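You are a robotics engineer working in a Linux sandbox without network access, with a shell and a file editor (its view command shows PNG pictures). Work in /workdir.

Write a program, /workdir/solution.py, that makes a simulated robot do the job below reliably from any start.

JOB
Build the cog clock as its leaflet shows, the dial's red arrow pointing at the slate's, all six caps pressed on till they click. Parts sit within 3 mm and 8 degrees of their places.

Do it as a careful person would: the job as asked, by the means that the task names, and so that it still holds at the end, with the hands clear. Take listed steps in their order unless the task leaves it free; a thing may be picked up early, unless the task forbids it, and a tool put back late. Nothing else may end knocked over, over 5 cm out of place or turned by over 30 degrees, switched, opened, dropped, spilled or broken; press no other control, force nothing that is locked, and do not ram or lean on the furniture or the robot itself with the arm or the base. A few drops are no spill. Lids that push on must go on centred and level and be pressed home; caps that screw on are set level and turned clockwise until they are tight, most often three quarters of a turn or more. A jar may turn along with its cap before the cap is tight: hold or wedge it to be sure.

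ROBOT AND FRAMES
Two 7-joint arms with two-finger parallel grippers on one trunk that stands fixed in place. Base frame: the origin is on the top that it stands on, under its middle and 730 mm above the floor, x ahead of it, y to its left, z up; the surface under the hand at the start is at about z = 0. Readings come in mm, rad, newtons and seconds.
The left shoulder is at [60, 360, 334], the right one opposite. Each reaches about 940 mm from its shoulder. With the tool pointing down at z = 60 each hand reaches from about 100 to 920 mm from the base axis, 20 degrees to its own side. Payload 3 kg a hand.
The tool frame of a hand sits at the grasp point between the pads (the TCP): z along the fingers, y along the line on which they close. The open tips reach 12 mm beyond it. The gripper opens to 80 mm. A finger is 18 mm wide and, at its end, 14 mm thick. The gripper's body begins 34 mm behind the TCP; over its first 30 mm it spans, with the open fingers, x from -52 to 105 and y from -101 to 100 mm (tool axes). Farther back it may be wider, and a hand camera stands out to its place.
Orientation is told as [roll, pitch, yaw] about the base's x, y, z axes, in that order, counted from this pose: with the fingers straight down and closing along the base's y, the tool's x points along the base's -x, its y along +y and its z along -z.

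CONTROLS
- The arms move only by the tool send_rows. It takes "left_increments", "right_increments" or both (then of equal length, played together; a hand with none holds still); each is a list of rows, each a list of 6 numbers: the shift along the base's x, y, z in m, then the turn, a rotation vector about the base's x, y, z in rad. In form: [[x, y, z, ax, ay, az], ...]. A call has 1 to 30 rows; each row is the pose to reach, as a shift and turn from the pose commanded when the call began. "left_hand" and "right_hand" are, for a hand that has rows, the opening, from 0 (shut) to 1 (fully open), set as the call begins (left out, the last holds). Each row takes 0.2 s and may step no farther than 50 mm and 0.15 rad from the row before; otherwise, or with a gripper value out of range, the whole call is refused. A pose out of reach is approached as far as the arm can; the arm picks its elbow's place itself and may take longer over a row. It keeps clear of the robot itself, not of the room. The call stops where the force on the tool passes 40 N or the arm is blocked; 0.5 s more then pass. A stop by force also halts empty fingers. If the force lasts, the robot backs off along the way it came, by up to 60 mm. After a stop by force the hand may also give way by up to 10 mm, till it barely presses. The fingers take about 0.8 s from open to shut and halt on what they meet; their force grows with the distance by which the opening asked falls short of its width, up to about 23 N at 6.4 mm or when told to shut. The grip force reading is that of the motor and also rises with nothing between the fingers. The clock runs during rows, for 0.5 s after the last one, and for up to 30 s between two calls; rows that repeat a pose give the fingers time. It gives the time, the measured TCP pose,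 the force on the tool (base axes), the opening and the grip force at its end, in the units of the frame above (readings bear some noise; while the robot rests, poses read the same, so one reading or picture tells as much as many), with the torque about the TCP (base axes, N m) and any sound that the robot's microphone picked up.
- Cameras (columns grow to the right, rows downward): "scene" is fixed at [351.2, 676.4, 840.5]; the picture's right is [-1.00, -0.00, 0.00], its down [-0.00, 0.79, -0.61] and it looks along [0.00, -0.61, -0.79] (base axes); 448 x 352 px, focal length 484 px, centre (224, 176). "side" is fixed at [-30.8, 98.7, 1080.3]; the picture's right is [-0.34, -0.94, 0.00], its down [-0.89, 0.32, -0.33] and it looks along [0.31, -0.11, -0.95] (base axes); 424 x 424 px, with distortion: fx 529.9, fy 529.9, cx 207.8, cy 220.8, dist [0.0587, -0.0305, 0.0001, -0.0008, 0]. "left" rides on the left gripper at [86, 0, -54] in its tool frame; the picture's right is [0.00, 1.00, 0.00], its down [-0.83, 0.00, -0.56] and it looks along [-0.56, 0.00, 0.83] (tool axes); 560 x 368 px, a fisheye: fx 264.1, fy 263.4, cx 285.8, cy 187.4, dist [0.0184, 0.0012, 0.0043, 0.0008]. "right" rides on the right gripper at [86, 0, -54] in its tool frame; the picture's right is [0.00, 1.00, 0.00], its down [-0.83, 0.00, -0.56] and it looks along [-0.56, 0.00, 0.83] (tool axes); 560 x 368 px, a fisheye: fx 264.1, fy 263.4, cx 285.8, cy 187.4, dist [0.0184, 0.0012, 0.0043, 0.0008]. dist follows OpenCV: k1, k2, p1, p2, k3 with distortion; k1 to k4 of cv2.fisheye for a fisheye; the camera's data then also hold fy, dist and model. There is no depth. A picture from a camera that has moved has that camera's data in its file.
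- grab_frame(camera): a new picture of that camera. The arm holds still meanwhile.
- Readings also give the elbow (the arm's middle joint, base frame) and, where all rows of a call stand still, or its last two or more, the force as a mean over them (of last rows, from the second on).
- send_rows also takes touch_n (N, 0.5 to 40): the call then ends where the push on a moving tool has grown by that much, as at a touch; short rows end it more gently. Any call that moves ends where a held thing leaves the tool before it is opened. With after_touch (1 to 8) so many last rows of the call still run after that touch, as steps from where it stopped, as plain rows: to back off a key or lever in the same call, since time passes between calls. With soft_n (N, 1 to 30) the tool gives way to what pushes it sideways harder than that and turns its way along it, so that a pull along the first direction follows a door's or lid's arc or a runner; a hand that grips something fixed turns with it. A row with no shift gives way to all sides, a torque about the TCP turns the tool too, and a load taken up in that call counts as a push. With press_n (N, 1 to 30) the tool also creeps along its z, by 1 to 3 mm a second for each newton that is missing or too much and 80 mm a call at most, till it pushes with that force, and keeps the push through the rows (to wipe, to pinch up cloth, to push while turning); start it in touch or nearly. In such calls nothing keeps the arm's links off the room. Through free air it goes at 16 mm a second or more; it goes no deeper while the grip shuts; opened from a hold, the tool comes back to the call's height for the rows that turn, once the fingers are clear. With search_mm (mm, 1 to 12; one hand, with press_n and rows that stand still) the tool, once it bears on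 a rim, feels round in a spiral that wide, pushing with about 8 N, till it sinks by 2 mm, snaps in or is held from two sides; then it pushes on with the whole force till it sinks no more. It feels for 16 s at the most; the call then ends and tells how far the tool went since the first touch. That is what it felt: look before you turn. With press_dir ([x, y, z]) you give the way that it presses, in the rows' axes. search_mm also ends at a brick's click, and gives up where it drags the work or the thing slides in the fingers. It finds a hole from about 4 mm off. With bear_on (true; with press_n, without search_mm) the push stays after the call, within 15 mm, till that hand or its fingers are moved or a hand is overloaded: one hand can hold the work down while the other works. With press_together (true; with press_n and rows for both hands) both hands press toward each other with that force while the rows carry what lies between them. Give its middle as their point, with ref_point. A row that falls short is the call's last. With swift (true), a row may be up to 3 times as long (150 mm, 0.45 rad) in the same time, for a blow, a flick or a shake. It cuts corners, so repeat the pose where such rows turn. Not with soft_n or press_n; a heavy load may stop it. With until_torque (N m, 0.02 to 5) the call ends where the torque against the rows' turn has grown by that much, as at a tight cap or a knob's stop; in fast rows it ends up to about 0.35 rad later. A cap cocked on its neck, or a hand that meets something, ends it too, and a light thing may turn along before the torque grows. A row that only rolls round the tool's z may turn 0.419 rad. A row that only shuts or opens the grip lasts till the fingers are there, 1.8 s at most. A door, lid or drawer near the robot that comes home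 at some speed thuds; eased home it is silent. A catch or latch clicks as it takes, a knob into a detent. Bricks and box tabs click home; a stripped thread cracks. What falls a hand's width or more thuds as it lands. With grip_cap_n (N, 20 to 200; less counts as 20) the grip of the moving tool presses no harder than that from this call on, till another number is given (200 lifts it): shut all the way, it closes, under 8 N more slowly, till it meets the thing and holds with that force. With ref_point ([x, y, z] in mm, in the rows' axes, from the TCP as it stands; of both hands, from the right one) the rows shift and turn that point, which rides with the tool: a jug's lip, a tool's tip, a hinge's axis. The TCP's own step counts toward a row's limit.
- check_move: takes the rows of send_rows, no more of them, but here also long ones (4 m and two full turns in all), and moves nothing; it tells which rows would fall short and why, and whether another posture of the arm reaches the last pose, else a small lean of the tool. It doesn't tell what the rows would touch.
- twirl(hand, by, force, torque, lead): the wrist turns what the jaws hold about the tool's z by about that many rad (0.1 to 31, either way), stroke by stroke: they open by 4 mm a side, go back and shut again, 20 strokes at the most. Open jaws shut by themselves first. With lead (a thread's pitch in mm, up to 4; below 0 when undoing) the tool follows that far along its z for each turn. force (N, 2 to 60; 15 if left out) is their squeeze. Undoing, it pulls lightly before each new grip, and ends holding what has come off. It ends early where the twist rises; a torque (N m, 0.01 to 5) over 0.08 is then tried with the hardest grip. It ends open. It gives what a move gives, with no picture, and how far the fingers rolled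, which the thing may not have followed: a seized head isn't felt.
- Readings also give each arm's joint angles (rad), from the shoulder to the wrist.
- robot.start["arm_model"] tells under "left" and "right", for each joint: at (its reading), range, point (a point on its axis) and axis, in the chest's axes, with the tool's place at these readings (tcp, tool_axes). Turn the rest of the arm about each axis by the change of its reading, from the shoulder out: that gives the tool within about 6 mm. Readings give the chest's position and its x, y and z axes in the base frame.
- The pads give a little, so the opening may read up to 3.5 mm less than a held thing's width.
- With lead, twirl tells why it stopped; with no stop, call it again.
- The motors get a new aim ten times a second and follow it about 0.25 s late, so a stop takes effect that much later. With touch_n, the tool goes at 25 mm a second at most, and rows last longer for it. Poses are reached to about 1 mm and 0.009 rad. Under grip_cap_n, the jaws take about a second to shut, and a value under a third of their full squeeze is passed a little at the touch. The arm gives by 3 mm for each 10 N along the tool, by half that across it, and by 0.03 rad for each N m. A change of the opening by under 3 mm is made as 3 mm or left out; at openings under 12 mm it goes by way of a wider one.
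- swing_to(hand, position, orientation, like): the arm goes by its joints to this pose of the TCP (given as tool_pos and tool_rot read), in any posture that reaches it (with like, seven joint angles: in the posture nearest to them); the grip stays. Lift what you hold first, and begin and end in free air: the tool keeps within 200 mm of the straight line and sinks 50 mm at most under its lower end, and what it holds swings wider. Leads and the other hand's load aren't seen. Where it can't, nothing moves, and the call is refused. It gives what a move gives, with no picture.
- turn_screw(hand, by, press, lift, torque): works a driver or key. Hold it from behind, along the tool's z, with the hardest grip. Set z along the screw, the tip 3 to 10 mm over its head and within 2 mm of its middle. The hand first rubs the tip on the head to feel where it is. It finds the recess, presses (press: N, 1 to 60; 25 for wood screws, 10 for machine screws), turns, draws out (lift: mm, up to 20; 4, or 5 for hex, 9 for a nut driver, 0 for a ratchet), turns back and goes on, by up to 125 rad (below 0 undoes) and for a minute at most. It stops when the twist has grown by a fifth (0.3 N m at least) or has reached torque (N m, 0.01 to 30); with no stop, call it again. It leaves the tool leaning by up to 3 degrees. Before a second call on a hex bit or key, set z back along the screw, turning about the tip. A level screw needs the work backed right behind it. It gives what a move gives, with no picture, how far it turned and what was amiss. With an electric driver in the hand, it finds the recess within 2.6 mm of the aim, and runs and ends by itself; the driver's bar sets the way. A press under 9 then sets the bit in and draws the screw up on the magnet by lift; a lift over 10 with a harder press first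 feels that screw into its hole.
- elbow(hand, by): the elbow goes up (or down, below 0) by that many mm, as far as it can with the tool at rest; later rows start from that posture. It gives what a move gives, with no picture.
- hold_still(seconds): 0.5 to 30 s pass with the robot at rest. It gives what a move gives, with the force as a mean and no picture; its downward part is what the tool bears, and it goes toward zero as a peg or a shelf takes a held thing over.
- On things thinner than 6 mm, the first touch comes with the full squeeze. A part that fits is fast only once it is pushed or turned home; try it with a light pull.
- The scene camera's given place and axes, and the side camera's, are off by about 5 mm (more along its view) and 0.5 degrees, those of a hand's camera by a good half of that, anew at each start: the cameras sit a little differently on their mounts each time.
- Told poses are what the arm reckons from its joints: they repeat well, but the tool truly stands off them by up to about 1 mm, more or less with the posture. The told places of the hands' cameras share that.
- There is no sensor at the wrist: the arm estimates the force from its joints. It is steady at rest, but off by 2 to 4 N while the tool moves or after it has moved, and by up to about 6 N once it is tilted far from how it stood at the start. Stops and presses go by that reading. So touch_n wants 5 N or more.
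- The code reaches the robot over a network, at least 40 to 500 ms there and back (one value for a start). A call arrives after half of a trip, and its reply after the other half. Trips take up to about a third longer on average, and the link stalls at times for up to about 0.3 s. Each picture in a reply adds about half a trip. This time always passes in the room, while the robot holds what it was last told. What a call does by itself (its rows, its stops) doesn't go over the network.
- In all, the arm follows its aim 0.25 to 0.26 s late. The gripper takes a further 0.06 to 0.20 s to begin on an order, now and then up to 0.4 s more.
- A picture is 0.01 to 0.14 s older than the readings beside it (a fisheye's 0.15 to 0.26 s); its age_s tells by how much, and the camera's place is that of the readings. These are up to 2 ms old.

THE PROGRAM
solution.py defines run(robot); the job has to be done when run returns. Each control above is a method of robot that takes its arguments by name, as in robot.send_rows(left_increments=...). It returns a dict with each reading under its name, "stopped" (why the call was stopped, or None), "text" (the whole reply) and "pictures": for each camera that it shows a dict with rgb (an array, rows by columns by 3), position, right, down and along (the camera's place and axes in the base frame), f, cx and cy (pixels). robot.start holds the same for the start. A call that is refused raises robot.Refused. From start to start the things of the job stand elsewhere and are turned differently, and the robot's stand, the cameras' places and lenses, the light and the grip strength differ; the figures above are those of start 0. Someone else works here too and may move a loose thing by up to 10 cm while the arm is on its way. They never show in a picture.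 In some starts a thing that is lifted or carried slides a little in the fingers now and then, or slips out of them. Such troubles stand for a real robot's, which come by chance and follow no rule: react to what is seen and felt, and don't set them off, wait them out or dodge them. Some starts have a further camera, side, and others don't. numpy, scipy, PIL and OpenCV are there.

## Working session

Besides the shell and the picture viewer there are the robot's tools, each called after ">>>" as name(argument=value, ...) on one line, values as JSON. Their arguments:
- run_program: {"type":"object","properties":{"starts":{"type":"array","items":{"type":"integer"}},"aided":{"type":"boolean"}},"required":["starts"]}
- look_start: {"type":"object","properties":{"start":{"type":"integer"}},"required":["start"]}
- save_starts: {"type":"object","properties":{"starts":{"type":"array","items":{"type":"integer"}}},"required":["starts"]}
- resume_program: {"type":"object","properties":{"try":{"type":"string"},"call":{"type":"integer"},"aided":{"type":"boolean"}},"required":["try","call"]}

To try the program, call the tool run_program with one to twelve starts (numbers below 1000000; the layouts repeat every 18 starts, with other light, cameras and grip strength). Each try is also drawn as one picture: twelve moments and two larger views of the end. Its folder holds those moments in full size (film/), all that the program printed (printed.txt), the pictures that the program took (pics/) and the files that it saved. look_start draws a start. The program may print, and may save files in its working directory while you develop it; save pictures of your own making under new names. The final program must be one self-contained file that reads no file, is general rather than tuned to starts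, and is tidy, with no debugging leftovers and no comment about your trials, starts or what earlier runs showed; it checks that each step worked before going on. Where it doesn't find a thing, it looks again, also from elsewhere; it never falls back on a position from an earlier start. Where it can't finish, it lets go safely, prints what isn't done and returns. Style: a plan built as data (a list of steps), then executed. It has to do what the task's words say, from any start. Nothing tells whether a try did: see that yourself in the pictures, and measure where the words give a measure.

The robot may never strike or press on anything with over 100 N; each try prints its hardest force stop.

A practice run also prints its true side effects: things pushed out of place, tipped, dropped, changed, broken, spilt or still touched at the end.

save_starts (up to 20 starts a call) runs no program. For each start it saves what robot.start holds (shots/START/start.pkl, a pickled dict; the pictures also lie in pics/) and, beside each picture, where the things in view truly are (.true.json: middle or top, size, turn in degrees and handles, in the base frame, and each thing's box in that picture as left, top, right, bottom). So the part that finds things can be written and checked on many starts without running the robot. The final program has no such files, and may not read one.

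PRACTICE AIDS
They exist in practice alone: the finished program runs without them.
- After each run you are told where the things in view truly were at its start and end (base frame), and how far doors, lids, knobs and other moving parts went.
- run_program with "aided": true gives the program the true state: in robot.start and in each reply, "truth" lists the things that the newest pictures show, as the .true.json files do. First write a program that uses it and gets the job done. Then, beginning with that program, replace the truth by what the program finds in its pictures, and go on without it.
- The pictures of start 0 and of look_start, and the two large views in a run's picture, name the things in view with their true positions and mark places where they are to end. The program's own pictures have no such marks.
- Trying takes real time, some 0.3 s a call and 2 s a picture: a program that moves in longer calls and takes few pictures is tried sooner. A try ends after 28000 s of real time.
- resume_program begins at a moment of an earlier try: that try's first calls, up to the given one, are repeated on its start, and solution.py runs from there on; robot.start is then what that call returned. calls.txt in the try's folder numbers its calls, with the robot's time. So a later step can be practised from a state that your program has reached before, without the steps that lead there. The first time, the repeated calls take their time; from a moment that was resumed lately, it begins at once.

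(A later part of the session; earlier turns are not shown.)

```bash
cd /workdir; wc -l dev/src/*.py; cat dev/src/80_builder.py dev/src/90_plan.py
```

```text
   125 dev/src/10_geometry.py
    78 dev/src/20_shapes.py
   143 dev/src/25_catalogue.py
   294 dev/src/30_vision.py
   210 dev/src/40_linkage.py
   269 dev/src/50_scene.py
    73 dev/src/55_recognition.py
   207 dev/src/60_room.py
   131 dev/src/65_grasps.py
   140 dev/src/70_robot.py
   186 dev/src/75_handler.py
   251 dev/src/80_builder.py
    38 dev/src/90_plan.py
  2145 total
# ---------------------------------------------------------------- building

HOVER = 8.0

# Shifts along the tool's x and y for finding a pin. From one picture its distance is less sure than its direction.
NUDGES = [(0, 0), (-1, 0), (1, 0), (0, 0), (0, 1), (0, -1), (-2, 0), (2, 0), (-3, 0), (3, 0)]


@dataclass(frozen=True)
class Step:
    """A part, the pin that it goes on, and its turn from the slate's arrow, anticlockwise in degrees."""
    part: str
    pin: str
    yaw: float = 0.0

    @property
    def kind(self):
        return KINDS[self.part]


class Builder(Handler):
    """Puts parts on their pins."""

    def place_of(self, step):
        """The step's part at its place, in the slate's frame."""
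        x, y, _ = PINS[step.pin]
        below = sum(part.kind.height for part in self.scene.seated if np.hypot(*(part.pose.pos[:2] - (x, y))) < 1)
        return Part(step.kind, Pose([x, y, below], turn(Z, step.yaw)))

    def depth_of(self, step):
        """How far the step's part goes down its pin."""
        return PINS[step.pin][2] - self.place_of(step).pose.pos[2]

    def seatings(self, step, load):
        """The tool's ways down the pin with this load, one for each turn at which the part looks the same."""
        place = self.scene.slate @ self.place_of(step).pose
        ends = [place @ Pose(rot=turn(Z, yaw)) @ load.pose.inv for yaw in np.arange(0, 360, step.kind.period or 15)]
        return [[end.shifted(Z * (self.depth_of(step) + HOVER)), end] for end in ends]

    def can_seat(self, arm, room, step, load):
        ways = self.seatings(step, load)
        costs = strain(arm, room, [way[-1] for way in ways])
        return any(cost < 25 and room.clear_way(way, OPENING, 1.5) for cost, way in zip(costs, ways))

    def grasps_to_seat(self, part, step):
        """Options of taking the part so that it can go straight onto its pin."""
        def plan(choices, arm):
            ways = (room.clear_way(way_in(pose), OPENING, 1) for _, pose in choices)
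            return next((way for way in ways if way and self.can_seat(arm, room, step, part.carried(way[-1].inv))), None)

        room = Room(self.scene, part)
        if part.pose.tilt < (30 if part.kind in DISCS else 6):
            for spin, pitch, _ in approaches(part, (0, 12, -12, 25), aligned=True):
                if choices := sorted(holds(room, part, spin, pitch, sideways=False), key=lambda choice: choice[0]):
                    yield choices[0][0] + 0.6 * abs(pitch), choices[0][1], partial(plan, choices)

    def check_load(self, arm, view, knocked):
        """Sees how the load sits in the fingers: as it was gripped, or slid, or tipped."""
        kind, tool = arm.load.kind, view.tool
        pose, (x, y, z) = tool @ arm.load.pose, tool.rot.T
        spin = [3 * pose.axis] if kind.period else []
        firm = part_fit(kind, pose, [view], freedom([2 * x, 0.5 * y, 0.4 * z], [0.5 * y, *spin]), play=0)
        firm.refine(5, 4, 3, 2, 2).judge()
        tips = (-14, 0, 14) if firm.share < (0.5 if knocked else 0.28) else (0,)
        guesses = [pose.turned(turn(y, degrees), tool.pos + 8 * z).shifted(-sunk * Z) for degrees in tips for sunk in (0, 3)]
        ways = freedom([3 * x, 0.5 * y, 3 * z], [(0.5 + 0.7 * max(tips)) * y, *spin])
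        slid = best_fit([part_fit(kind, guess, [view], ways, play=0, doubt=0.06) for guess in guesses], 6, 5, 4, 3, 2, 2)
        fit = slid if slid.net > firm.net + 12 else firm
        self.debug_load(arm, view, firm, slid, fit)
        if fit.share > 0.2:
            arm.load = Part(kind, tool.inv @ fit.pose)

    def check_slate(self, view, part):
        """The slate's pose as this view has it, with the part in front. Its place on the board is brought up to date."""
        scene = self.scene
        blockers = [(solid, other.pose) for other in [*scene.built, part] for solid in other.kind.shape.solids]
        guesses = [Fit(SLATE, scene.slate.turned(turn(Z, yaw)), [view], FLAT, blockers).seek(8) for yaw in (-2, 0, 2)]
        ways = freedom([3 * X, 3 * Y, Z], [0.4 * X, 0.4 * Y, Z])
        fit = Fit(SLATE, best_fit(guesses, 6, 4, 3).pose, [view], ways, blockers).refine(4, 3, 2, 2).judge()
        self.debug_slate(view, fit)
        if fit.share < 0.3:
            scene.stale = True
            raise Trouble("the slate is no longer where it was")
        scene.slate = Pose([*fit.pose.pos[:2], SLATE_TOP], turn(Z, fit.pose.yaw))
        return fit.pose

    def take_aim(self, arm, step, knocked):
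        """Lines the load up over its pin by eye. Returns the tool's pose at the foot of the pin."""
        for _ in range(3):
            view = arm.look()
            self.check_load(arm, view, knocked)
            sight = self.check_slate(view, arm.load.carried(view.tool)) @ PINS[step.pin] - view.pose.pos
            top = self.scene.slate @ PINS[step.pin]
            error = view.pose.pos + sight * (top - view.pose.pos)[2] / sight[2] - top
            nearest = min(self.seatings(step, arm.load), key=lambda way: arm.aim.gap(way[0])[1])
            above, end = (pose.shifted(error) for pose in nearest)
            if self.room().gap([end], OPENING) < -0.5:
                raise Trouble(f"the {step.part} has slid too far in the fingers")
            if arm.aim.near(above, 5, 4):
                break
            arm.follow([above])
        return end

    def seat(self, arm, step):
        """Threads the load onto its pin, lowers it and lets go. Returns how far above its place it was let go."""
        room = self.room()
        options = [(cost, way[-1], partial(room.clear_way, way, OPENING, margin))
                   for margin, cost in ((1.5, 0), (0, 30)) for way in self.seatings(step, arm.load)]
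        if not self.go_to_best(options, [arm])[0]:
            raise Trouble(f"the {step.part} can't be brought to its pin as it is held")
        for misses, nudge in enumerate(NUDGES):
            end = self.take_aim(arm, step, knocked=misses > 0)
            brink = end.pos[2] + self.depth_of(step)
            arm.settle(Pose([*(end @ [*nudge, 0])[:2], brink + 3], end.rot))
            self.debug_brink(arm, end, nudge)
            entered = any(depth - arm.sink(brink - depth, 10, 0.6) > 3.3 for depth in (4.5, 6.5))
            self.debug_entry(arm, end, brink, entered)
            if entered:
                break
            arm.load = arm.load.carried(Pose(max(0, arm.pose.pos[2] - brink) * -Z @ arm.pose.rot))
            arm.lift(max(brink, arm.pose.pos[2]) + HOVER)
        else:
            raise Trouble(f"the {step.part} does not go onto its pin")
        for _ in range(2):
            if arm.pose.pos[2] > end.pos[2] + 5:
                arm.sink(end.pos[2] + 3, 12, 3)
        short = arm.sink(end.pos[2] - 1, 8, 0.6) - 1
        if short > max(4.5, self.depth_of(step) - 14):
            arm.lift(brink + 2 * step.kind.reach + HOVER)
            raise Trouble(f"the {step.part} has jammed or tipped on its pin")
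        arm.let_go(OPENING)
        arm.lift(brink + HOVER + 10)
        return short

    def press_home(self, cap):
        """Presses on a cap with the shut fingers, harder each time, till it clicks. Under a leaning hand a cap binds."""
        room, options = Room(self.scene, cap), []
        for yaw, (cost, pitch) in product(range(0, 360, 15), [(0, 0), (150, 5), (200, 10)]):
            pose = looking(cap.pose @ (cap.kind.height * Z), tool_rot(yaw, pitch), (0, 0, 12))
            options.append((cost, pose, partial(room.clear_way, [pose.shifted(25 * Z), pose.shifted(4 * Z)], OPENING, 1)))
        arm, way = self.go_to_best(options, self.arms)
        if arm:
            arm.grip(0)
            arm.follow(way)
            for force in range(10, 39, 4):
                if CLICK not in arm.sounds:
                    arm.bear_down(force)
            arm.lift(way[0].pos[2] + 8)
            arm.grip(OPENING)

    def inspect(self, part, view, raised):
        """How well the view shows the part on its pin, and by how many mm too high and degrees turned it sits."""
        scene, kind = self.scene, replace(part.kind, colour=replace(part.kind.colour, margin=0.3))
        place = scene.slate.inv @ part.pose
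        seen = self.check_slate(view, part) @ place
        ways = freedom([0.4 * X, 0.4 * Y, 3 * Z], [8 * Z] if kind.period else [])
        guesses = [[seen.turned(turn(Z, yaw)).shifted(height * Z) for height in np.arange(0, max(raised, 0) + 2, 4)]
                   for yaw in np.arange(0, kind.period or 1, 12)]
        straight, *turned = ([part_fit(kind, pose, [view], ways, scene.blockers(), play=0) for pose in row] for row in guesses)
        fit = best_fit(straight, 6, 4, 3, 2, 2)
        for guess in best((guess.judge(2.5) for guess in chain(*turned)), 3):
            if guess.refine(6, 4, 3, 2, 2).judge().net > fit.net + 15:
                fit = guess
        self.debug_confirm(kind, view, seen, fit)
        return fit.share, (fit.pose.pos - seen.pos)[2], wrap(fit.pose.yaw - seen.yaw, kind.period or 360)

    def confirm(self, arm, step, raised):
        """Sees that the part sits at its place, and that a cap has clicked."""
        scene, place, is_cap = self.scene, self.place_of(step), step.kind.family == "cap"
        scene.loose.append(part := place.carried(scene.slate))
        if not (is_cap and CLICK in arm.sounds):
            view = arm.look()
            share, high, turned = self.inspect(part, view, raised)
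            if share < 0.35 or high > 2 or abs(turned) > 5:
                for other in self.look_at(part.middle, CLOSE_BY, [view]):
                    share, high, turned = max((share, high, turned), self.inspect(part, other, raised))
            if share < 0.24:
                scene.loose.remove(part)
                scene.expect(part, spread=35)
                raise Trouble(f"the {step.part} is not on its pin")
            part.pose = (scene.slate @ place.pose).turned(turn(Z, turned)).shifted(max(high, 0) * Z)
            if not is_cap and (high > 2 or abs(turned) > 5):
                raise Trouble(f"the {step.part} does not sit right")
        for _ in range(2):
            if is_cap and not self.clicked():
                self.press_home(part)
        if is_cap and not self.clicked():
            raise Stuck(f"the cap on the {step.pin} pin does not click")
        scene.loose.remove(part)
        scene.seated.append(place)

    def clicked(self):
        return any(CLICK in arm.sounds for arm in self.arms)

    def clear_hand(self):
        """Lifts the busy hand, and puts down what it holds."""
        if arm := self.busy:
            arm.lift(arm.aim.pos[2] + 20)
            if arm.load:
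                self.put_aside(arm)

    def attempt(self, step):
        """Seats the step's part, or first puts it where it can be taken for that. Tells whether it is seated."""
        part = self.find(step.kind)
        if part.overturned and 2 * part.kind.reach > 80:
            raise Stuck(f"the {step.part} lies on its face, and is too wide for the fingers")
        if arm := self.take(part, self.grasps_to_seat(part, step)):
            for other in self.arms:
                other.sounds = ""
            self.confirm(arm, step, self.seat(arm, step))
            return True
        if not (self.shift(part) or step.kind in SMALL and self.push(part)):
            self.make_room(part)
        return False

    def carry_out(self, step):
        """Tries till the step is done. When troubles mount, the table is surveyed anew, as things may have been moved."""
        troubled, troubles = False, 0
        for _ in range(20):
            try:
                if troubled:
                    self.clear_hand()
                troubled = False
                if self.attempt(step):
                    return
            except Trouble as trouble:
                print(f"{step.part}: {trouble}"); log("  TROUBLE", trouble)
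                troubled, troubles = True, troubles + 1
                if self.scene and troubles % 4 == 0:
                    self.scene.stale = True
                if isinstance(trouble, Slip):
                    self.scene.expect(trouble.part, spread=40)
        raise Stuck(f"the {step.part} could not be put on the {step.pin} pin")

    def lay_down(self):
        """Lowers a load that found no free place till it rests on what is below, and lets go of it."""
        if (arm := self.busy) and arm.load:
            height = arm.aim.pos[2]
            arm.sink(0, 7, 2.5)
            arm.let_go(OPENING)
            arm.lift(height)

    def retire(self):
        """Leaves the hands empty and clear of the work."""
        for action in (self.clear_hand, self.lay_down, self.park):
            try:
                action()
            except Trouble as trouble:
                print(f"While leaving: {trouble}.")


# ---------------------------------------------------------------- the leaflet's steps

PLAN = [
    Step("big steel wheel", "lower right"),
    Step("big brass wheel", "upper left"),
    Step("tall spacer", "centre"),
    Step("middle spacer", "upper right"),
    Step("short spacer", "left"),
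    Step("short spacer", "right"),
    Step("teal wheel", "right"),
    Step("copper wheel", "left"),
    Step("small brass wheel", "upper right"),
    Step("cap", "lower right"),
    Step("cap", "upper left"),
    Step("cap", "left"),
    Step("cap", "right"),
    Step("cap", "upper right"),
    Step("dial", "centre"),
    Step("hour hand", "centre", 57.5),
    Step("minute hand", "centre", -60),
    Step("cap", "centre"),
]


def run(robot):
    builder, undone = Builder(robot), list(PLAN)
    try:
        builder.draw_back()
        while undone:
            builder.carry_out(undone[0])
            del undone[0]
    except (Stuck, Trouble) as reason:
        print(f"Stopping: {reason}.")
    builder.retire()
    for step in undone:
        print(f"Not done: the {step.part} on the {step.pin} pin.")
    if not undone:
        print("The clock is built.")
```

```bash
cd /workdir; cat dev/src/75_handler.py
```

```text
# ---------------------------------------------------------------- finding, taking and putting down


class Handler(Robot):
    """Finds loose parts, takes them up and puts them down elsewhere."""

    def __init__(self, robot):
        super().__init__(robot)
        self.pushed_from, self.mishaps = [], {}

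    def recurs(self, mishap, place):
        """Notes a mishap. Tells whether the last one of its sort happened at the same place."""
        last, self.mishaps[mishap] = self.mishaps.get(mishap, np.inf), place
        return np.linalg.norm(last - place) < 5

    def take_stock(self):
        views = self.survey() + (self.corner_looks() if self.scene else [])
        self.scene = scene = self.scene or Scene(views)
        if not scene.find_slate(views) and not scene.slate:
            self.scene = None
            raise Trouble("the slate is not in sight")
        scene.stale = False
        on_slate = [thing for thing in scene.loose if rectangle_distance(scene.slate, SLATE_HALF, thing.middle) < 0]
        scene.loose = on_slate + scene.spots(views, Grid(scene.board, scene.table_low, scene.table_high, 2.0))

    def examine(self, spot, kinds):
        """Looks at a spot from two sides, and notes the part that is there or that none is."""
        first = self.look_at(spot.middle, CLOSE_BY)
        part = recognise(self.scene, kinds, spot, first + self.look_at(spot.middle, CLOSE_BY, first)) if first else None
        self.scene.loose.remove(spot)
        if part:
            apart = [np.linalg.norm((part.hull - thing.middle)[:, :2], axis=1).min() > 4 for thing in self.scene.loose]
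            self.scene.loose = [*compress(self.scene.loose, apart), part]
        return part

    def find(self, kind):
        """A part of this kind: among what is known, after a new survey, at every other spot, or on the slate."""
        for round_ in range(4):
            if not self.scene or self.scene.stale or round_ in (1, 2):
                self.take_stock()
            for x, y in product((-78, 0, 78), (-42, 42)) if round_ == 3 else ():
                self.scene.expect(Part(kind, self.scene.slate @ Pose([x, y, 0])), spread=42)
            near = self.busy.aim.pos if self.busy else self.scene.slate.pos
            likeliest = sorted(self.scene.loose, key=lambda thing: np.linalg.norm(thing.middle - near) - 1000 * thing.weight)
            for thing in sorted(likeliest, key=lambda thing: isinstance(thing, Spot)):
                if thing in self.scene.loose and (kind in thing.kinds or round_ == 2):
                    part = thing if isinstance(thing, Part) else self.examine(thing, list(dict.fromkeys([kind, *thing.kinds])))
                    if part and part.kind is kind:
                        return part
        raise Stuck(f"no {kind.name} is to be found")

    def grasps_to_shift(self, part, grips):
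        """Options of taking the part by these grips so that it can be put down elsewhere.

        Where the hand can't get over a small part, the fingers open wide, and one of them sweeps it to the middle.
        A part that lies askew to that sweep tends to roll out of the fingers.
        """
        def plan(poses, _arm):
            for pose in poses:
                opening = opening_for(part, pose)
                if (room.clear_way(way_in(pose), opening, 1) and solids_gap(ROBOT_BLOCKERS, pose @ hand_points(opening)).min() > 2
                        and all(rest.gap([pose], narrower) > 1 for narrower in range(OPENING, opening, 13))):
                    return way_in(pose)
            return None

        room, rest = Room(self.scene, part), Room(self.scene, ignored=part)
        hemmed_in = part.kind in SMALL and solids_gap(ROBOT_BLOCKERS, part.middle) < 120
        for choices in filter(None, grips(room, part, 5 if hemmed_in else 15)):
            for offset in OFFSETS if hemmed_in else [0]:
                ranked = sorted(choices, key=lambda choice: choice[0] + bool(offset) * choice[1].pos[2])[:10]
                sweep = offset * ranked[0][1].rot[:, 1]
                poses = [pose.shifted(sweep) for _, pose in ranked if not (offset and topples(pose, part))]
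                if poses and rest.can_slide(part, sweep):
                    drift = abs(sweep @ part.pose.axis) * np.linalg.norm(np.cross(unit(sweep), part.pose.axis))
                    yield ranked[0][0] + 5 * abs(offset) ** 0.5 + 10 * drift, poses[0], partial(plan, poses)

    def take(self, part, options):
        """Takes the part up by the best of the options. Returns the arm that holds it, or None if none will do."""
        arm, way = self.go_to_best(list(options), self.arms)
        if not arm:
            return None
        kind, scene, opening = part.kind, self.scene, opening_for(part, way[-1])
        arm.grip(opening)
        fit = part_fit(kind, part.pose, [arm.look()], freedom([3 * X, 3 * Y, Z], [2 * Z]), scene.blockers(), play=0)
        fit.seek(4).refine(3, 2, 2).judge()
        self.debug_take(arm, part, fit)
        scene.loose.remove(part)
        scene.loose.append(spot := Spot([kind], part.middle, part.hull, 2.0))
        if fit.share > 0.25:
            part = Part(kind, fit.pose)
        elif not self.recurs("unseen", part.middle):
            raise Trouble(f"the {kind.name} does not show where it was")
        amended = [pose.shifted((part.middle - spot.middle) * (X + Y)) for pose in way]
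        way = amended if arm.reaches(amended) else way
        arm.move(way[:1])
        if not any(arm.move(way[-1:], stride=4, touch_n=8) or arm.pose.near(way[-1], 1.5, 3) for _ in range(2)):
            if self.recurs("blocked", part.middle):
                scene.suspect(arm.pose @ np.array([[0, side * (opening / 2 + 7), 12] for side in (-1, 1)]))
            arm.move(way[:1])
            raise Trouble(f"the fingers met something on their way to the {kind.name}")
        arm.grip(0)
        held = part.carried(arm.pose.inv)
        across = arm.opening > 35 if part.overturned else abs(arm.opening - 2 * kind.hub + 1) < 2
        if not across and (arm.opening < SHUT or abs(held.pose.axis[1]) < 0.1 or kind in DISCS):
            arm.grip(opening)
            arm.move(way[:1])
            raise Trouble(f"the fingers did not close squarely on the {kind.name}")
        scene.loose = [thing for thing in scene.loose if thing is not spot and thing.weight > 0]
        squared = swing(held.pose.axis, held.pose.axis * (X + Z if across else Y))
        arm.load = Part(kind, held.pose.turned(squared, held.middle).shifted(-held.middle * Y))
        tops = [top[2] for top in scene.slate @ list(PINS.values()) if np.linalg.norm((top - part.middle)[:2]) < kind.reach]
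        arm.lift(arm.aim.pos[2] + max([25, *(top + 10 - part.pose.pos[2] for top in tops)]))
        return arm

    def free_places(self, kind, near):
        """Points on level ground with room around them for a part and for the fingers, as (cost, point)."""
        scene = self.scene
        points = Grid(scene.board, scene.table_low, scene.table_high, 20.0).points.reshape(-1, 3)
        points[:, 2] = scene.ground(points)
        around = points[:, None] + np.c_[circle(kind.reach + 30, 12), np.zeros(12)]
        points = points[np.all(scene.open_ground(around) & (scene.ground(around) == around[..., 2]), axis=1)]
        things = self.room().points
        space = np.array([np.linalg.norm((things - point)[:, :2], axis=1).min() for point in points]) - kind.reach
        awkward = np.max([280 - points[:, 0], points[:, 0] - 500, 260 - solids_gap(PEDESTALS, points), 0 * space], axis=0)
        costs = 0.02 * np.linalg.norm(points - near, axis=1) + 0.5 * np.maximum(60 - space, 0) + 0.2 * awkward
        return [(costs[i], points[i]) for i in np.argsort(costs)[:40] if space[i] > 15]

    def put_aside(self, arm):
        """Puts the load down at a free place, upright if it can be."""
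        def plan(end, _arm):
            return room.clear_way([end.shifted(25 * Z), end], opening, 1) if room.arm_gap(arm, end) > 8 else None

        room, load, opening = self.room(), arm.load, round(min(arm.opening + 20, 80))
        places = self.free_places(load.kind, arm.aim.pos)
        for _, tool in set_downs(load)[:2]:
            ends = [(cost, Pose(point, turn(Z, yaw)) @ tool) for (cost, point), yaw in product(places, range(0, 360, 30))]
            if way := self.go_to_best([(cost, end, partial(plan, end)) for cost, end in ends], [arm])[1]:
                break
        else:
            raise Trouble(f"there is no place to put the {load.kind.name} down")
        arm.sink(way[-1].pos[2] - 0.5, 7, 2.5)
        part = load.carried(arm.pose)
        self.scene.expect(part, spread=12 if part.pose.tilt < 45 else 30)
        arm.let_go(opening)
        arm.move([way_in(arm.aim.shifted(10 * Z), max(35, load.kind.reach + 15))[0]], stride=12)

    def shift(self, part):
        """Puts the part at a free place. Tells whether a hand could get at it."""
        for grips in [rim_holds] if part.overturned else [steady_holds] if part.kind in DISCS else [steady_holds, pinches]:
            if arm := self.take(part, self.grasps_to_shift(part, grips)):
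                self.put_aside(arm)
                return True
        return False

    def push(self, part):
        """Pushes a small part out of a tight place, by a stroke not yet tried. Tells whether a hand could get behind it."""
        def plan(start, end, _arm):
            clear = room.clear_way(way_in(start), 0, 0.5) and rest.clear_way(in_steps(start, [end], 10, 90), 0, 0.5)
            return clear and [way_in(start)[0], start, end]

        room, rest = Room(self.scene, part), Room(self.scene, ignored=part)
        options = [(cost, start, partial(plan, start, end)) for cost, start, end in strokes(rest, part)
                   if not any(start.near(earlier, 6, 20) for earlier in self.pushed_from)]
        arm, way = self.go_to_best(options, self.arms)
        if arm:
            above, start, end = way
            self.pushed_from.append(start)
            arm.grip(0)
            if arm.move([start], stride=4, touch_n=8) or arm.pose.near(start, 1.5, 3):
                arm.move([end], stride=4, touch_n=12)
            self.scene.loose.remove(part)
            self.scene.expect(part.carried(Pose((arm.pose.pos - start.pos) * (X + Y))), spread=25)
            arm.move([arm.aim.shifted(above.pos - start.pos)], stride=12)
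        return bool(arm)

    def make_room(self, part):
        """Clears away the nearest neighbour of the part that a hand can get at."""
        def distance(thing):
            return np.linalg.norm(thing.hull - part.middle, axis=1).min()

        for thing in sorted(self.scene.loose, key=distance):
            if thing is not part and thing in self.scene.loose and distance(thing) < 140:
                neighbour = thing if isinstance(thing, Part) else self.examine(thing, thing.kinds)
                if not neighbour or self.shift(neighbour):
                    return
        raise Stuck(f"no hand can get at the {part.kind.name}")
```

```bash
cd /workdir; cat dev/src/70_robot.py dev/src/65_grasps.py
```

```text
# ---------------------------------------------------------------- moving about

# Where each camera goes to survey the table: its position, and the tool's yaw and pitch.
SURVEY = {"left": [((420, 280, 330), 0, 34), ((420, 20, 300), 0, 34), ((330, 60, 260), -46, 26), ((190, 150, 330), -90, 34)],
          "right": [((420, -330, 330), 0, 34), ((420, -90, 300), 0, 34), ((330, -100, 260), 46, 26), ((220, -170, 320), 90, 34),
                    ((220, 100, 300), 90, 26)]}

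# Where a thing may lie in the tool's frame for a close look or a wide one, as (cost, place).
CLOSE_BY = [(0, (10, 0, 62)), (8, (60, 0, 80)), (20, (40, 0, 135))]
FROM_AFAR = [(0, (-60, 0, 170)), (10, (-100, 0, 240))]


class Robot:
    """Both arms, with the scene that they work in."""

    def __init__(self, robot):
        self.arms = [Arm(robot, side) for side in SIDES]
        self.scene = self.busy = None

    def room(self):
        return Room(self.scene) if self.scene else None

    def glide(self, arm, goal, then):
        """Goes to the goal by a low way."""
        for way in low_ways(arm, self.room(), goal, then):
            if arm.reaches([*way, goal, *then]):
                arm.follow(way[:1], way, [goal])
                return True
        return False

    def fly(self, arm, goal, then, tight=False):
        """Goes up, swings across by the joints, which also sets the elbow right, and goes down to the goal."""
        room = self.room()
        rise, top = next(ways_up(arm, room, goal, arm.linkage.solve([goal])[0][0]) if room else iter(()), (None, None))
        if not rise:
            return False
        down, across = [*rise[::-1], goal], arm.linkage.poses(between(arm.posture, top))
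        if tight and not arm.reaches([*across, *down, *then]) and arm.reaches(across):
            return False
        if not (up := next((way for way, _ in islice(ways_up(arm, room, arm.aim, arm.posture), 6) if arm.reaches(way)), None)):
            return False
        arm.follow(up)
        postures = between(arm.posture, top)
        direct = within_reach(arm, room, postures) and room.passable(arm, arm.linkage.poses(postures))
        aloft = (direct or arm.swing_to(GATES[arm.side], tries=25)) and arm.swing_to(down[0], top, tries=3)
        if aloft and arm.reaches([*down, *then]):
            arm.retreat = rise if tight else []
            arm.follow(down[:-1], [goal])
            return True
        return False

    def travel(self, arm, goal, then=()):
        """Takes the hand to the goal, if there is a way there and on through the later poses. Tells whether there was."""
        if self.busy is not arm:
            self.park()
            self.busy = arm
            arm.swing_to(GATES[arm.side])
        if retreat := [pose for pose in arm.retreat if pose.pos[2] > arm.aim.pos[2]]:
            arm.move(retreat)
        arm.retreat, ends = [], [goal, *then]
        if body_gaps(arm, ends, arm.linkage.solve(ends)[0]).min() < 12:
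            return self.fly(arm, goal, then, tight=True)
        low = arm.load or arm.aim.near(goal, 90, 30)
        return any(go(arm, goal, then) for go in ((self.glide, self.fly) if low else (self.fly, self.glide)))

    def park(self):
        """Takes the busy arm out of the other's way."""
        if arm := self.busy:
            if not self.travel(arm, GATES[arm.side]):
                arm.lift(ALOFT)
                arm.swing_to(GATES[arm.side], tries=25)
            if not arm.swing_to(PARKED[arm.side]):
                raise Trouble(f"the {arm.side} arm finds no way back")
            self.busy = None

    def draw_back(self):
        """Brings the open hands up and away from wherever they stood."""
        for arm in self.arms:
            x, y, z = arm.pose.pos
            arm.move([Pose([min(x, 450), y, max(z, 330)], arm.pose.rot)], **{arm.side + "_hand": 1})
            arm.swing_to(PARKED[arm.side])

    def go_to_best(self, options, arms):
        """Starts on the cheapest option that an arm can follow, and returns the arm and the option's poses.

        An option is (cost, pose, plan): the pose is about where it ends, and plan(arm) gives its poses or None.
        """
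        room, ends, ranked = self.room(), [pose for _, pose, _ in options], []
        for arm in arms if options else ():
            detour = [0.03 * arm.aim.gap(end)[1] if arm is self.busy else 8 for end in ends]
            astray = [0.05 * max(0, 100 - SIDES[arm.side] * end.pos[1]) for end in ends]
            costs = strain(arm, room, ends) + detour + astray + [cost for cost, _, _ in options]
            ranked += [(cost, plan, arm) for cost, (_, _, plan) in zip(costs, options) if np.isfinite(cost)]
        ranked.sort(key=lambda entry: entry[0])
        if ranked:
            least, _, first = ranked[0]
            ranked.sort(key=lambda entry: ((entry[0] - least) // 30, entry[2] is not first))
        plans = ((arm, plan(arm)) for _, plan, arm in ranked)
        sound = ((arm, poses) for arm, poses in plans
                 if poses and np.isfinite(strain(arm, room, [*poses, poses[-1].shifted(25 * Z)])).all())
        for arm, poses in islice(sound, 100):
            if self.travel(arm, poses[0], poses[1:]):
                return arm, poses
        return None, None

    def survey(self):
        """Pictures of the whole table."""
        views = []
        for arm in self.arms:
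            own = []
            for position, yaw, pitch in SURVEY[arm.side]:
                if self.travel(arm, looking(np.array(position), tool_rot(yaw, pitch), CAMERA_MOUNT.pos)):
                    own.append(arm.look())
            if own and not self.scene:
                arm.board_tint = commonest_tint(np.vstack([view.board_tint() for view in own]))
                for view in own:
                    view.tint -= arm.board_tint
            views += own
        return views

    def corner_looks(self):
        """Pictures of the table's corners, of which the survey shows little."""
        low, high = self.scene.table_low + (200, 90), self.scene.table_high - (110, 90)
        corners = [self.scene.board @ [x, y, -BOARD_TOP] for y in (low[1], high[1]) for x in (low[0], high[0])]
        return [view for corner in corners for view in self.look_at(corner, FROM_AFAR)]

    def look_at(self, point, places, earlier=()):
        """A list of one picture of the point, from another side than the earlier ones; empty if no hand can look there."""
        room, blockers, options = self.room(), self.scene.blockers(), []
        around = point + np.c_[circle(9, 6), [-3] * 6]
        for yaw, pitch, (cost, at) in product(range(0, 360, 20), (0, 25, 48), places):
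            pose = looking(point, tool_rot(yaw, pitch), at)
            eye = pose @ CAMERA_MOUNT.pos
            alike = sum(max(0, 50 - angle(eye - point, view.pose.pos - point)) for view in earlier)
            hidden = sum(solid.hides(frame.inv @ around, frame.inv @ eye).mean() for solid, frame in blockers[:10])
            options.append((cost + 0.15 * pitch + alike + 40 * hidden, pose, partial(room.clear_way, [pose], 80, 10)))
        arm, _ = self.go_to_best(options, self.arms)
        if arm and arm.opening < 60:
            arm.grip(80)
        return [arm.look()] if arm else []
# ---------------------------------------------------------------- ways to hold a part

OFFSETS = (0, -13, 13, -26, 26)
LEANS = (-34, -30, -22, -12, 0, 15, 30, 40, 46, 50, 53, 56)
PITCH_RANGE = (-33, 52)
TOPPLING, FLATTEST = 68, 78
UNSTEADY = 1000


@cache
def hub_places(kind, pitch, sideways):
    """Places between the pads for the middle of the hub, at this pitch of the tool to its axis, as (cost, place)."""
    line = np.linspace(-kind.core, kind.core, 41) @ tool_rot(0, pitch)
    places = []
    for x, z in product((-8, -6, -3, 0, 3, 6, 8) if sideways else (0,), np.arange(-3.5, 23, 1.5 if sideways else 1)):
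        points = line + [x, 0, z]
        covered = (np.abs(points[:, 0]) < 8.5) & (np.abs(points[:, 2] - 3) < 9)
        length = covered.mean() * kind.height
        if length > 3.5:
            cost = 2 * max(0, 7 - length) + 0.5 * abs(x) + 0.2 * np.linalg.norm(line[covered].mean(axis=0))
            places.append((cost, np.array([x, 0, z])))
    return sorted(places, key=lambda entry: entry[0])


def approaches(part, pitches, aligned, spacing=15):
    """Spins about the part's axis, and pitches to it, for fingers that close across the hub about level.

    The given pitches count from the part's axis if aligned, else from the vertical.
    """
    down = part.pose.rot.T @ -Z
    for spin in bearing(down) + np.arange(0, 360, spacing):
        x, y, z = turn(Z, -spin) @ down
        if abs(y) < 0.52:
            yield from ((spin, round(pitch + (not aligned) * np.degrees(np.arctan2(-x, -z))), pitch) for pitch in pitches)


def holds(room, part, spin, pitch, sideways):
    """Tool poses with the hub between the pads that are clear of the ground and of the part's brim, as (cost, pose)."""
    kind, rot = part.kind, part.pose.rot @ tool_rot(spin, pitch)
    places = hub_places(kind, pitch, sideways)
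    poses = [looking(part.middle, rot, place) for _, place in places]
    fingers = np.array(finger_boxes(2 * kind.hub) + finger_boxes(OPENING))
    for (cost, _), pose, floor in zip(places, poses, room.floor_gaps(poses, hand_points(OPENING))):
        if floor > 1 and boxes_gaps(fingers, (pose.inv @ part.pose) @ kind.brim).min(initial=9) > 1.2:
            yield cost + max(0, 2.4 - floor), pose


def steady_holds(room, part, spacing):
    """For each turn of the tool: the holds from which the part can be put down steadily, as nearly upright as may be."""
    for spin, pitch, lean in approaches(part, LEANS, False, spacing):
        choices = [(cost + 0.05 * abs(lean) + set_downs(part.carried(pose.inv))[0][0], pose)
                   for cost, pose in holds(room, part, spin, pitch, sideways=True)]
        yield [choice for choice in choices if choice[0] < UNSTEADY]


def pinches(room, part, spacing):
    """For each turn of the tool: poses from which the fingers shut on a small part anyhow, swinging it round as they may."""
    places = list(product((0, -3, 3, -6, 6), [0], (6, 8.5, 11)))
    for yaw, lean in product(range(0, 360, spacing), LEANS):
        poses = [looking(part.middle, tool_rot(yaw, lean), place) for place in places]
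        cost = 0.05 * abs(lean) + 0.3 * abs(wrap(angle(poses[0].rot[:, 1], part.pose.axis), 90))
        floors = room.floor_gaps(poses, hand_points(OPENING))
        yield [(cost + 2 * abs(x) + 0.5 * z, pose) for (x, _, z), pose, floor in zip(places, poses, floors) if floor > 1]


def rim_holds(room, part, spacing):
    """For each turn of the tool: holds across the rim of an overturned wheel, best leaning far enough to right it."""
    for yaw, (cost, lean) in product(range(0, 360, spacing), [(0, -34), (5, -30), (100, 0)]):
        poses = [looking(part.pose @ (DISC / 2 * Z), tool_rot(yaw, lean), (0, 0, z)) for z in np.arange(3, 10)]
        floors = room.floor_gaps(poses, hand_points(80))
        yield [(cost + i, pose) for i, (pose, floor) in enumerate(zip(poses, floors)) if floor > 1]


def topples(pose, part):
    """Whether a finger at this pose, sweeping the part along, would meet it so high that it falls over."""
    return np.ptp(part.hull[:, 2]) > 18 and (pose @ hand_points(0))[:, 2].min() > part.hull[:, 2].min() + 9


def strokes(room, part):
    """Level strokes with the side of the shut fingers that push a small part to where it has more room, as (cost, start, end)."""
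    for yaw, side, length in product(range(0, 360, 15), (1, -1), (20, 60)):
        ahead = side * tool_rot(yaw)[:, 1]
        gain = room.space_at(part.middle + length * ahead) - room.space_at(part.middle)
        if gain > 3 and room.can_slide(part, length * ahead):
            behind = part.middle + ahead * (np.min((part.hull - part.middle) @ ahead) - 16)
            for lean in (-30, -15, 0, 25, 45):
                start = looking(behind, tool_rot(yaw, lean), (-9 * np.sin(np.radians(2 * lean)), 0, 12))
                ends = [start, start.shifted((length + 2) * ahead)]
                start, end = (pose.shifted(Z * (0.8 - room.floor_gaps(ends, hand_points(0)).min())) for pose in ends)
                overlap = part.hull[:, 2].max() - (start @ hand_points(0))[:, 2].min()
                if overlap > 1.8:
                    yield 0.1 * length + 0.05 * abs(lean) + max(0, 8 - overlap) - 2 * gain, start, end


def opening_for(part, pose):
    """How wide the fingers have to be to come down around a rim, or a hub that may lie askew or off their middle."""
    if part.overturned:
        return round(min(2 * part.kind.reach + 11, 80))
    held = part.carried(pose.inv)
    askew = abs(held.pose.axis[1])
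    width = 2 * part.kind.hub * np.sqrt(max(0, 1 - askew ** 2)) + part.kind.height * askew + 2 * abs(held.middle[1])
    return round(np.clip(width + 11, OPENING, 80))


def way_in(pose, back=30):
    return [pose.shifted(-distance * pose.axis) for distance in np.linspace(back, 0, 4)]


def grounded(load, pitch):
    """The tool at this pitch, with its load's middle over the origin, as low as it goes on level ground."""
    tool = looking(np.zeros(3), tool_rot(0, pitch), load.middle)
    return tool.shifted(Z * max(-(tool @ load.hull)[:, 2].min(), 1.5 - (tool @ hand_points(OPENING))[:, 2].min()))


def set_downs(load):
    """Ways to put a load down on level ground at the origin, as (cost, tool pose), the best first: upright, if it can be.

    An overturned wheel is stood on its rim, leaning so that it topples onto its foot.
    """
    kind, ways = load.kind, []
    pitch = np.degrees(np.arctan2(load.pose.axis[0], -load.pose.axis[2]))
    if kind in DISCS and 100 < pitch < 155:
        ways.append((0, grounded(load, min(pitch - TOPPLING, FLATTEST))))
    tipping = np.degrees(np.arctan2(kind.hub, kind.height / 2))
    for rest, cost in (0, 0), (90, 60), (-90, 60), (180, 0 if kind.family == "spacer" else 120):
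        lying, wanted = abs(rest) == 90, wrap(pitch + rest)
        lean, tool = abs(wanted - np.clip(wanted, *PITCH_RANGE)), grounded(load, np.clip(wanted, *PITCH_RANGE))
        fall = (tool @ load.middle)[2] - (kind.hub if lying else kind.height / 2)
        steady = lean < 0.65 * (90 - tipping if lying else tipping) and fall < 5
        ways.append((cost + 0.4 * lean + 3 * fall + UNSTEADY * (not steady), tool))
    return sorted(ways, key=lambda way: way[0])
```

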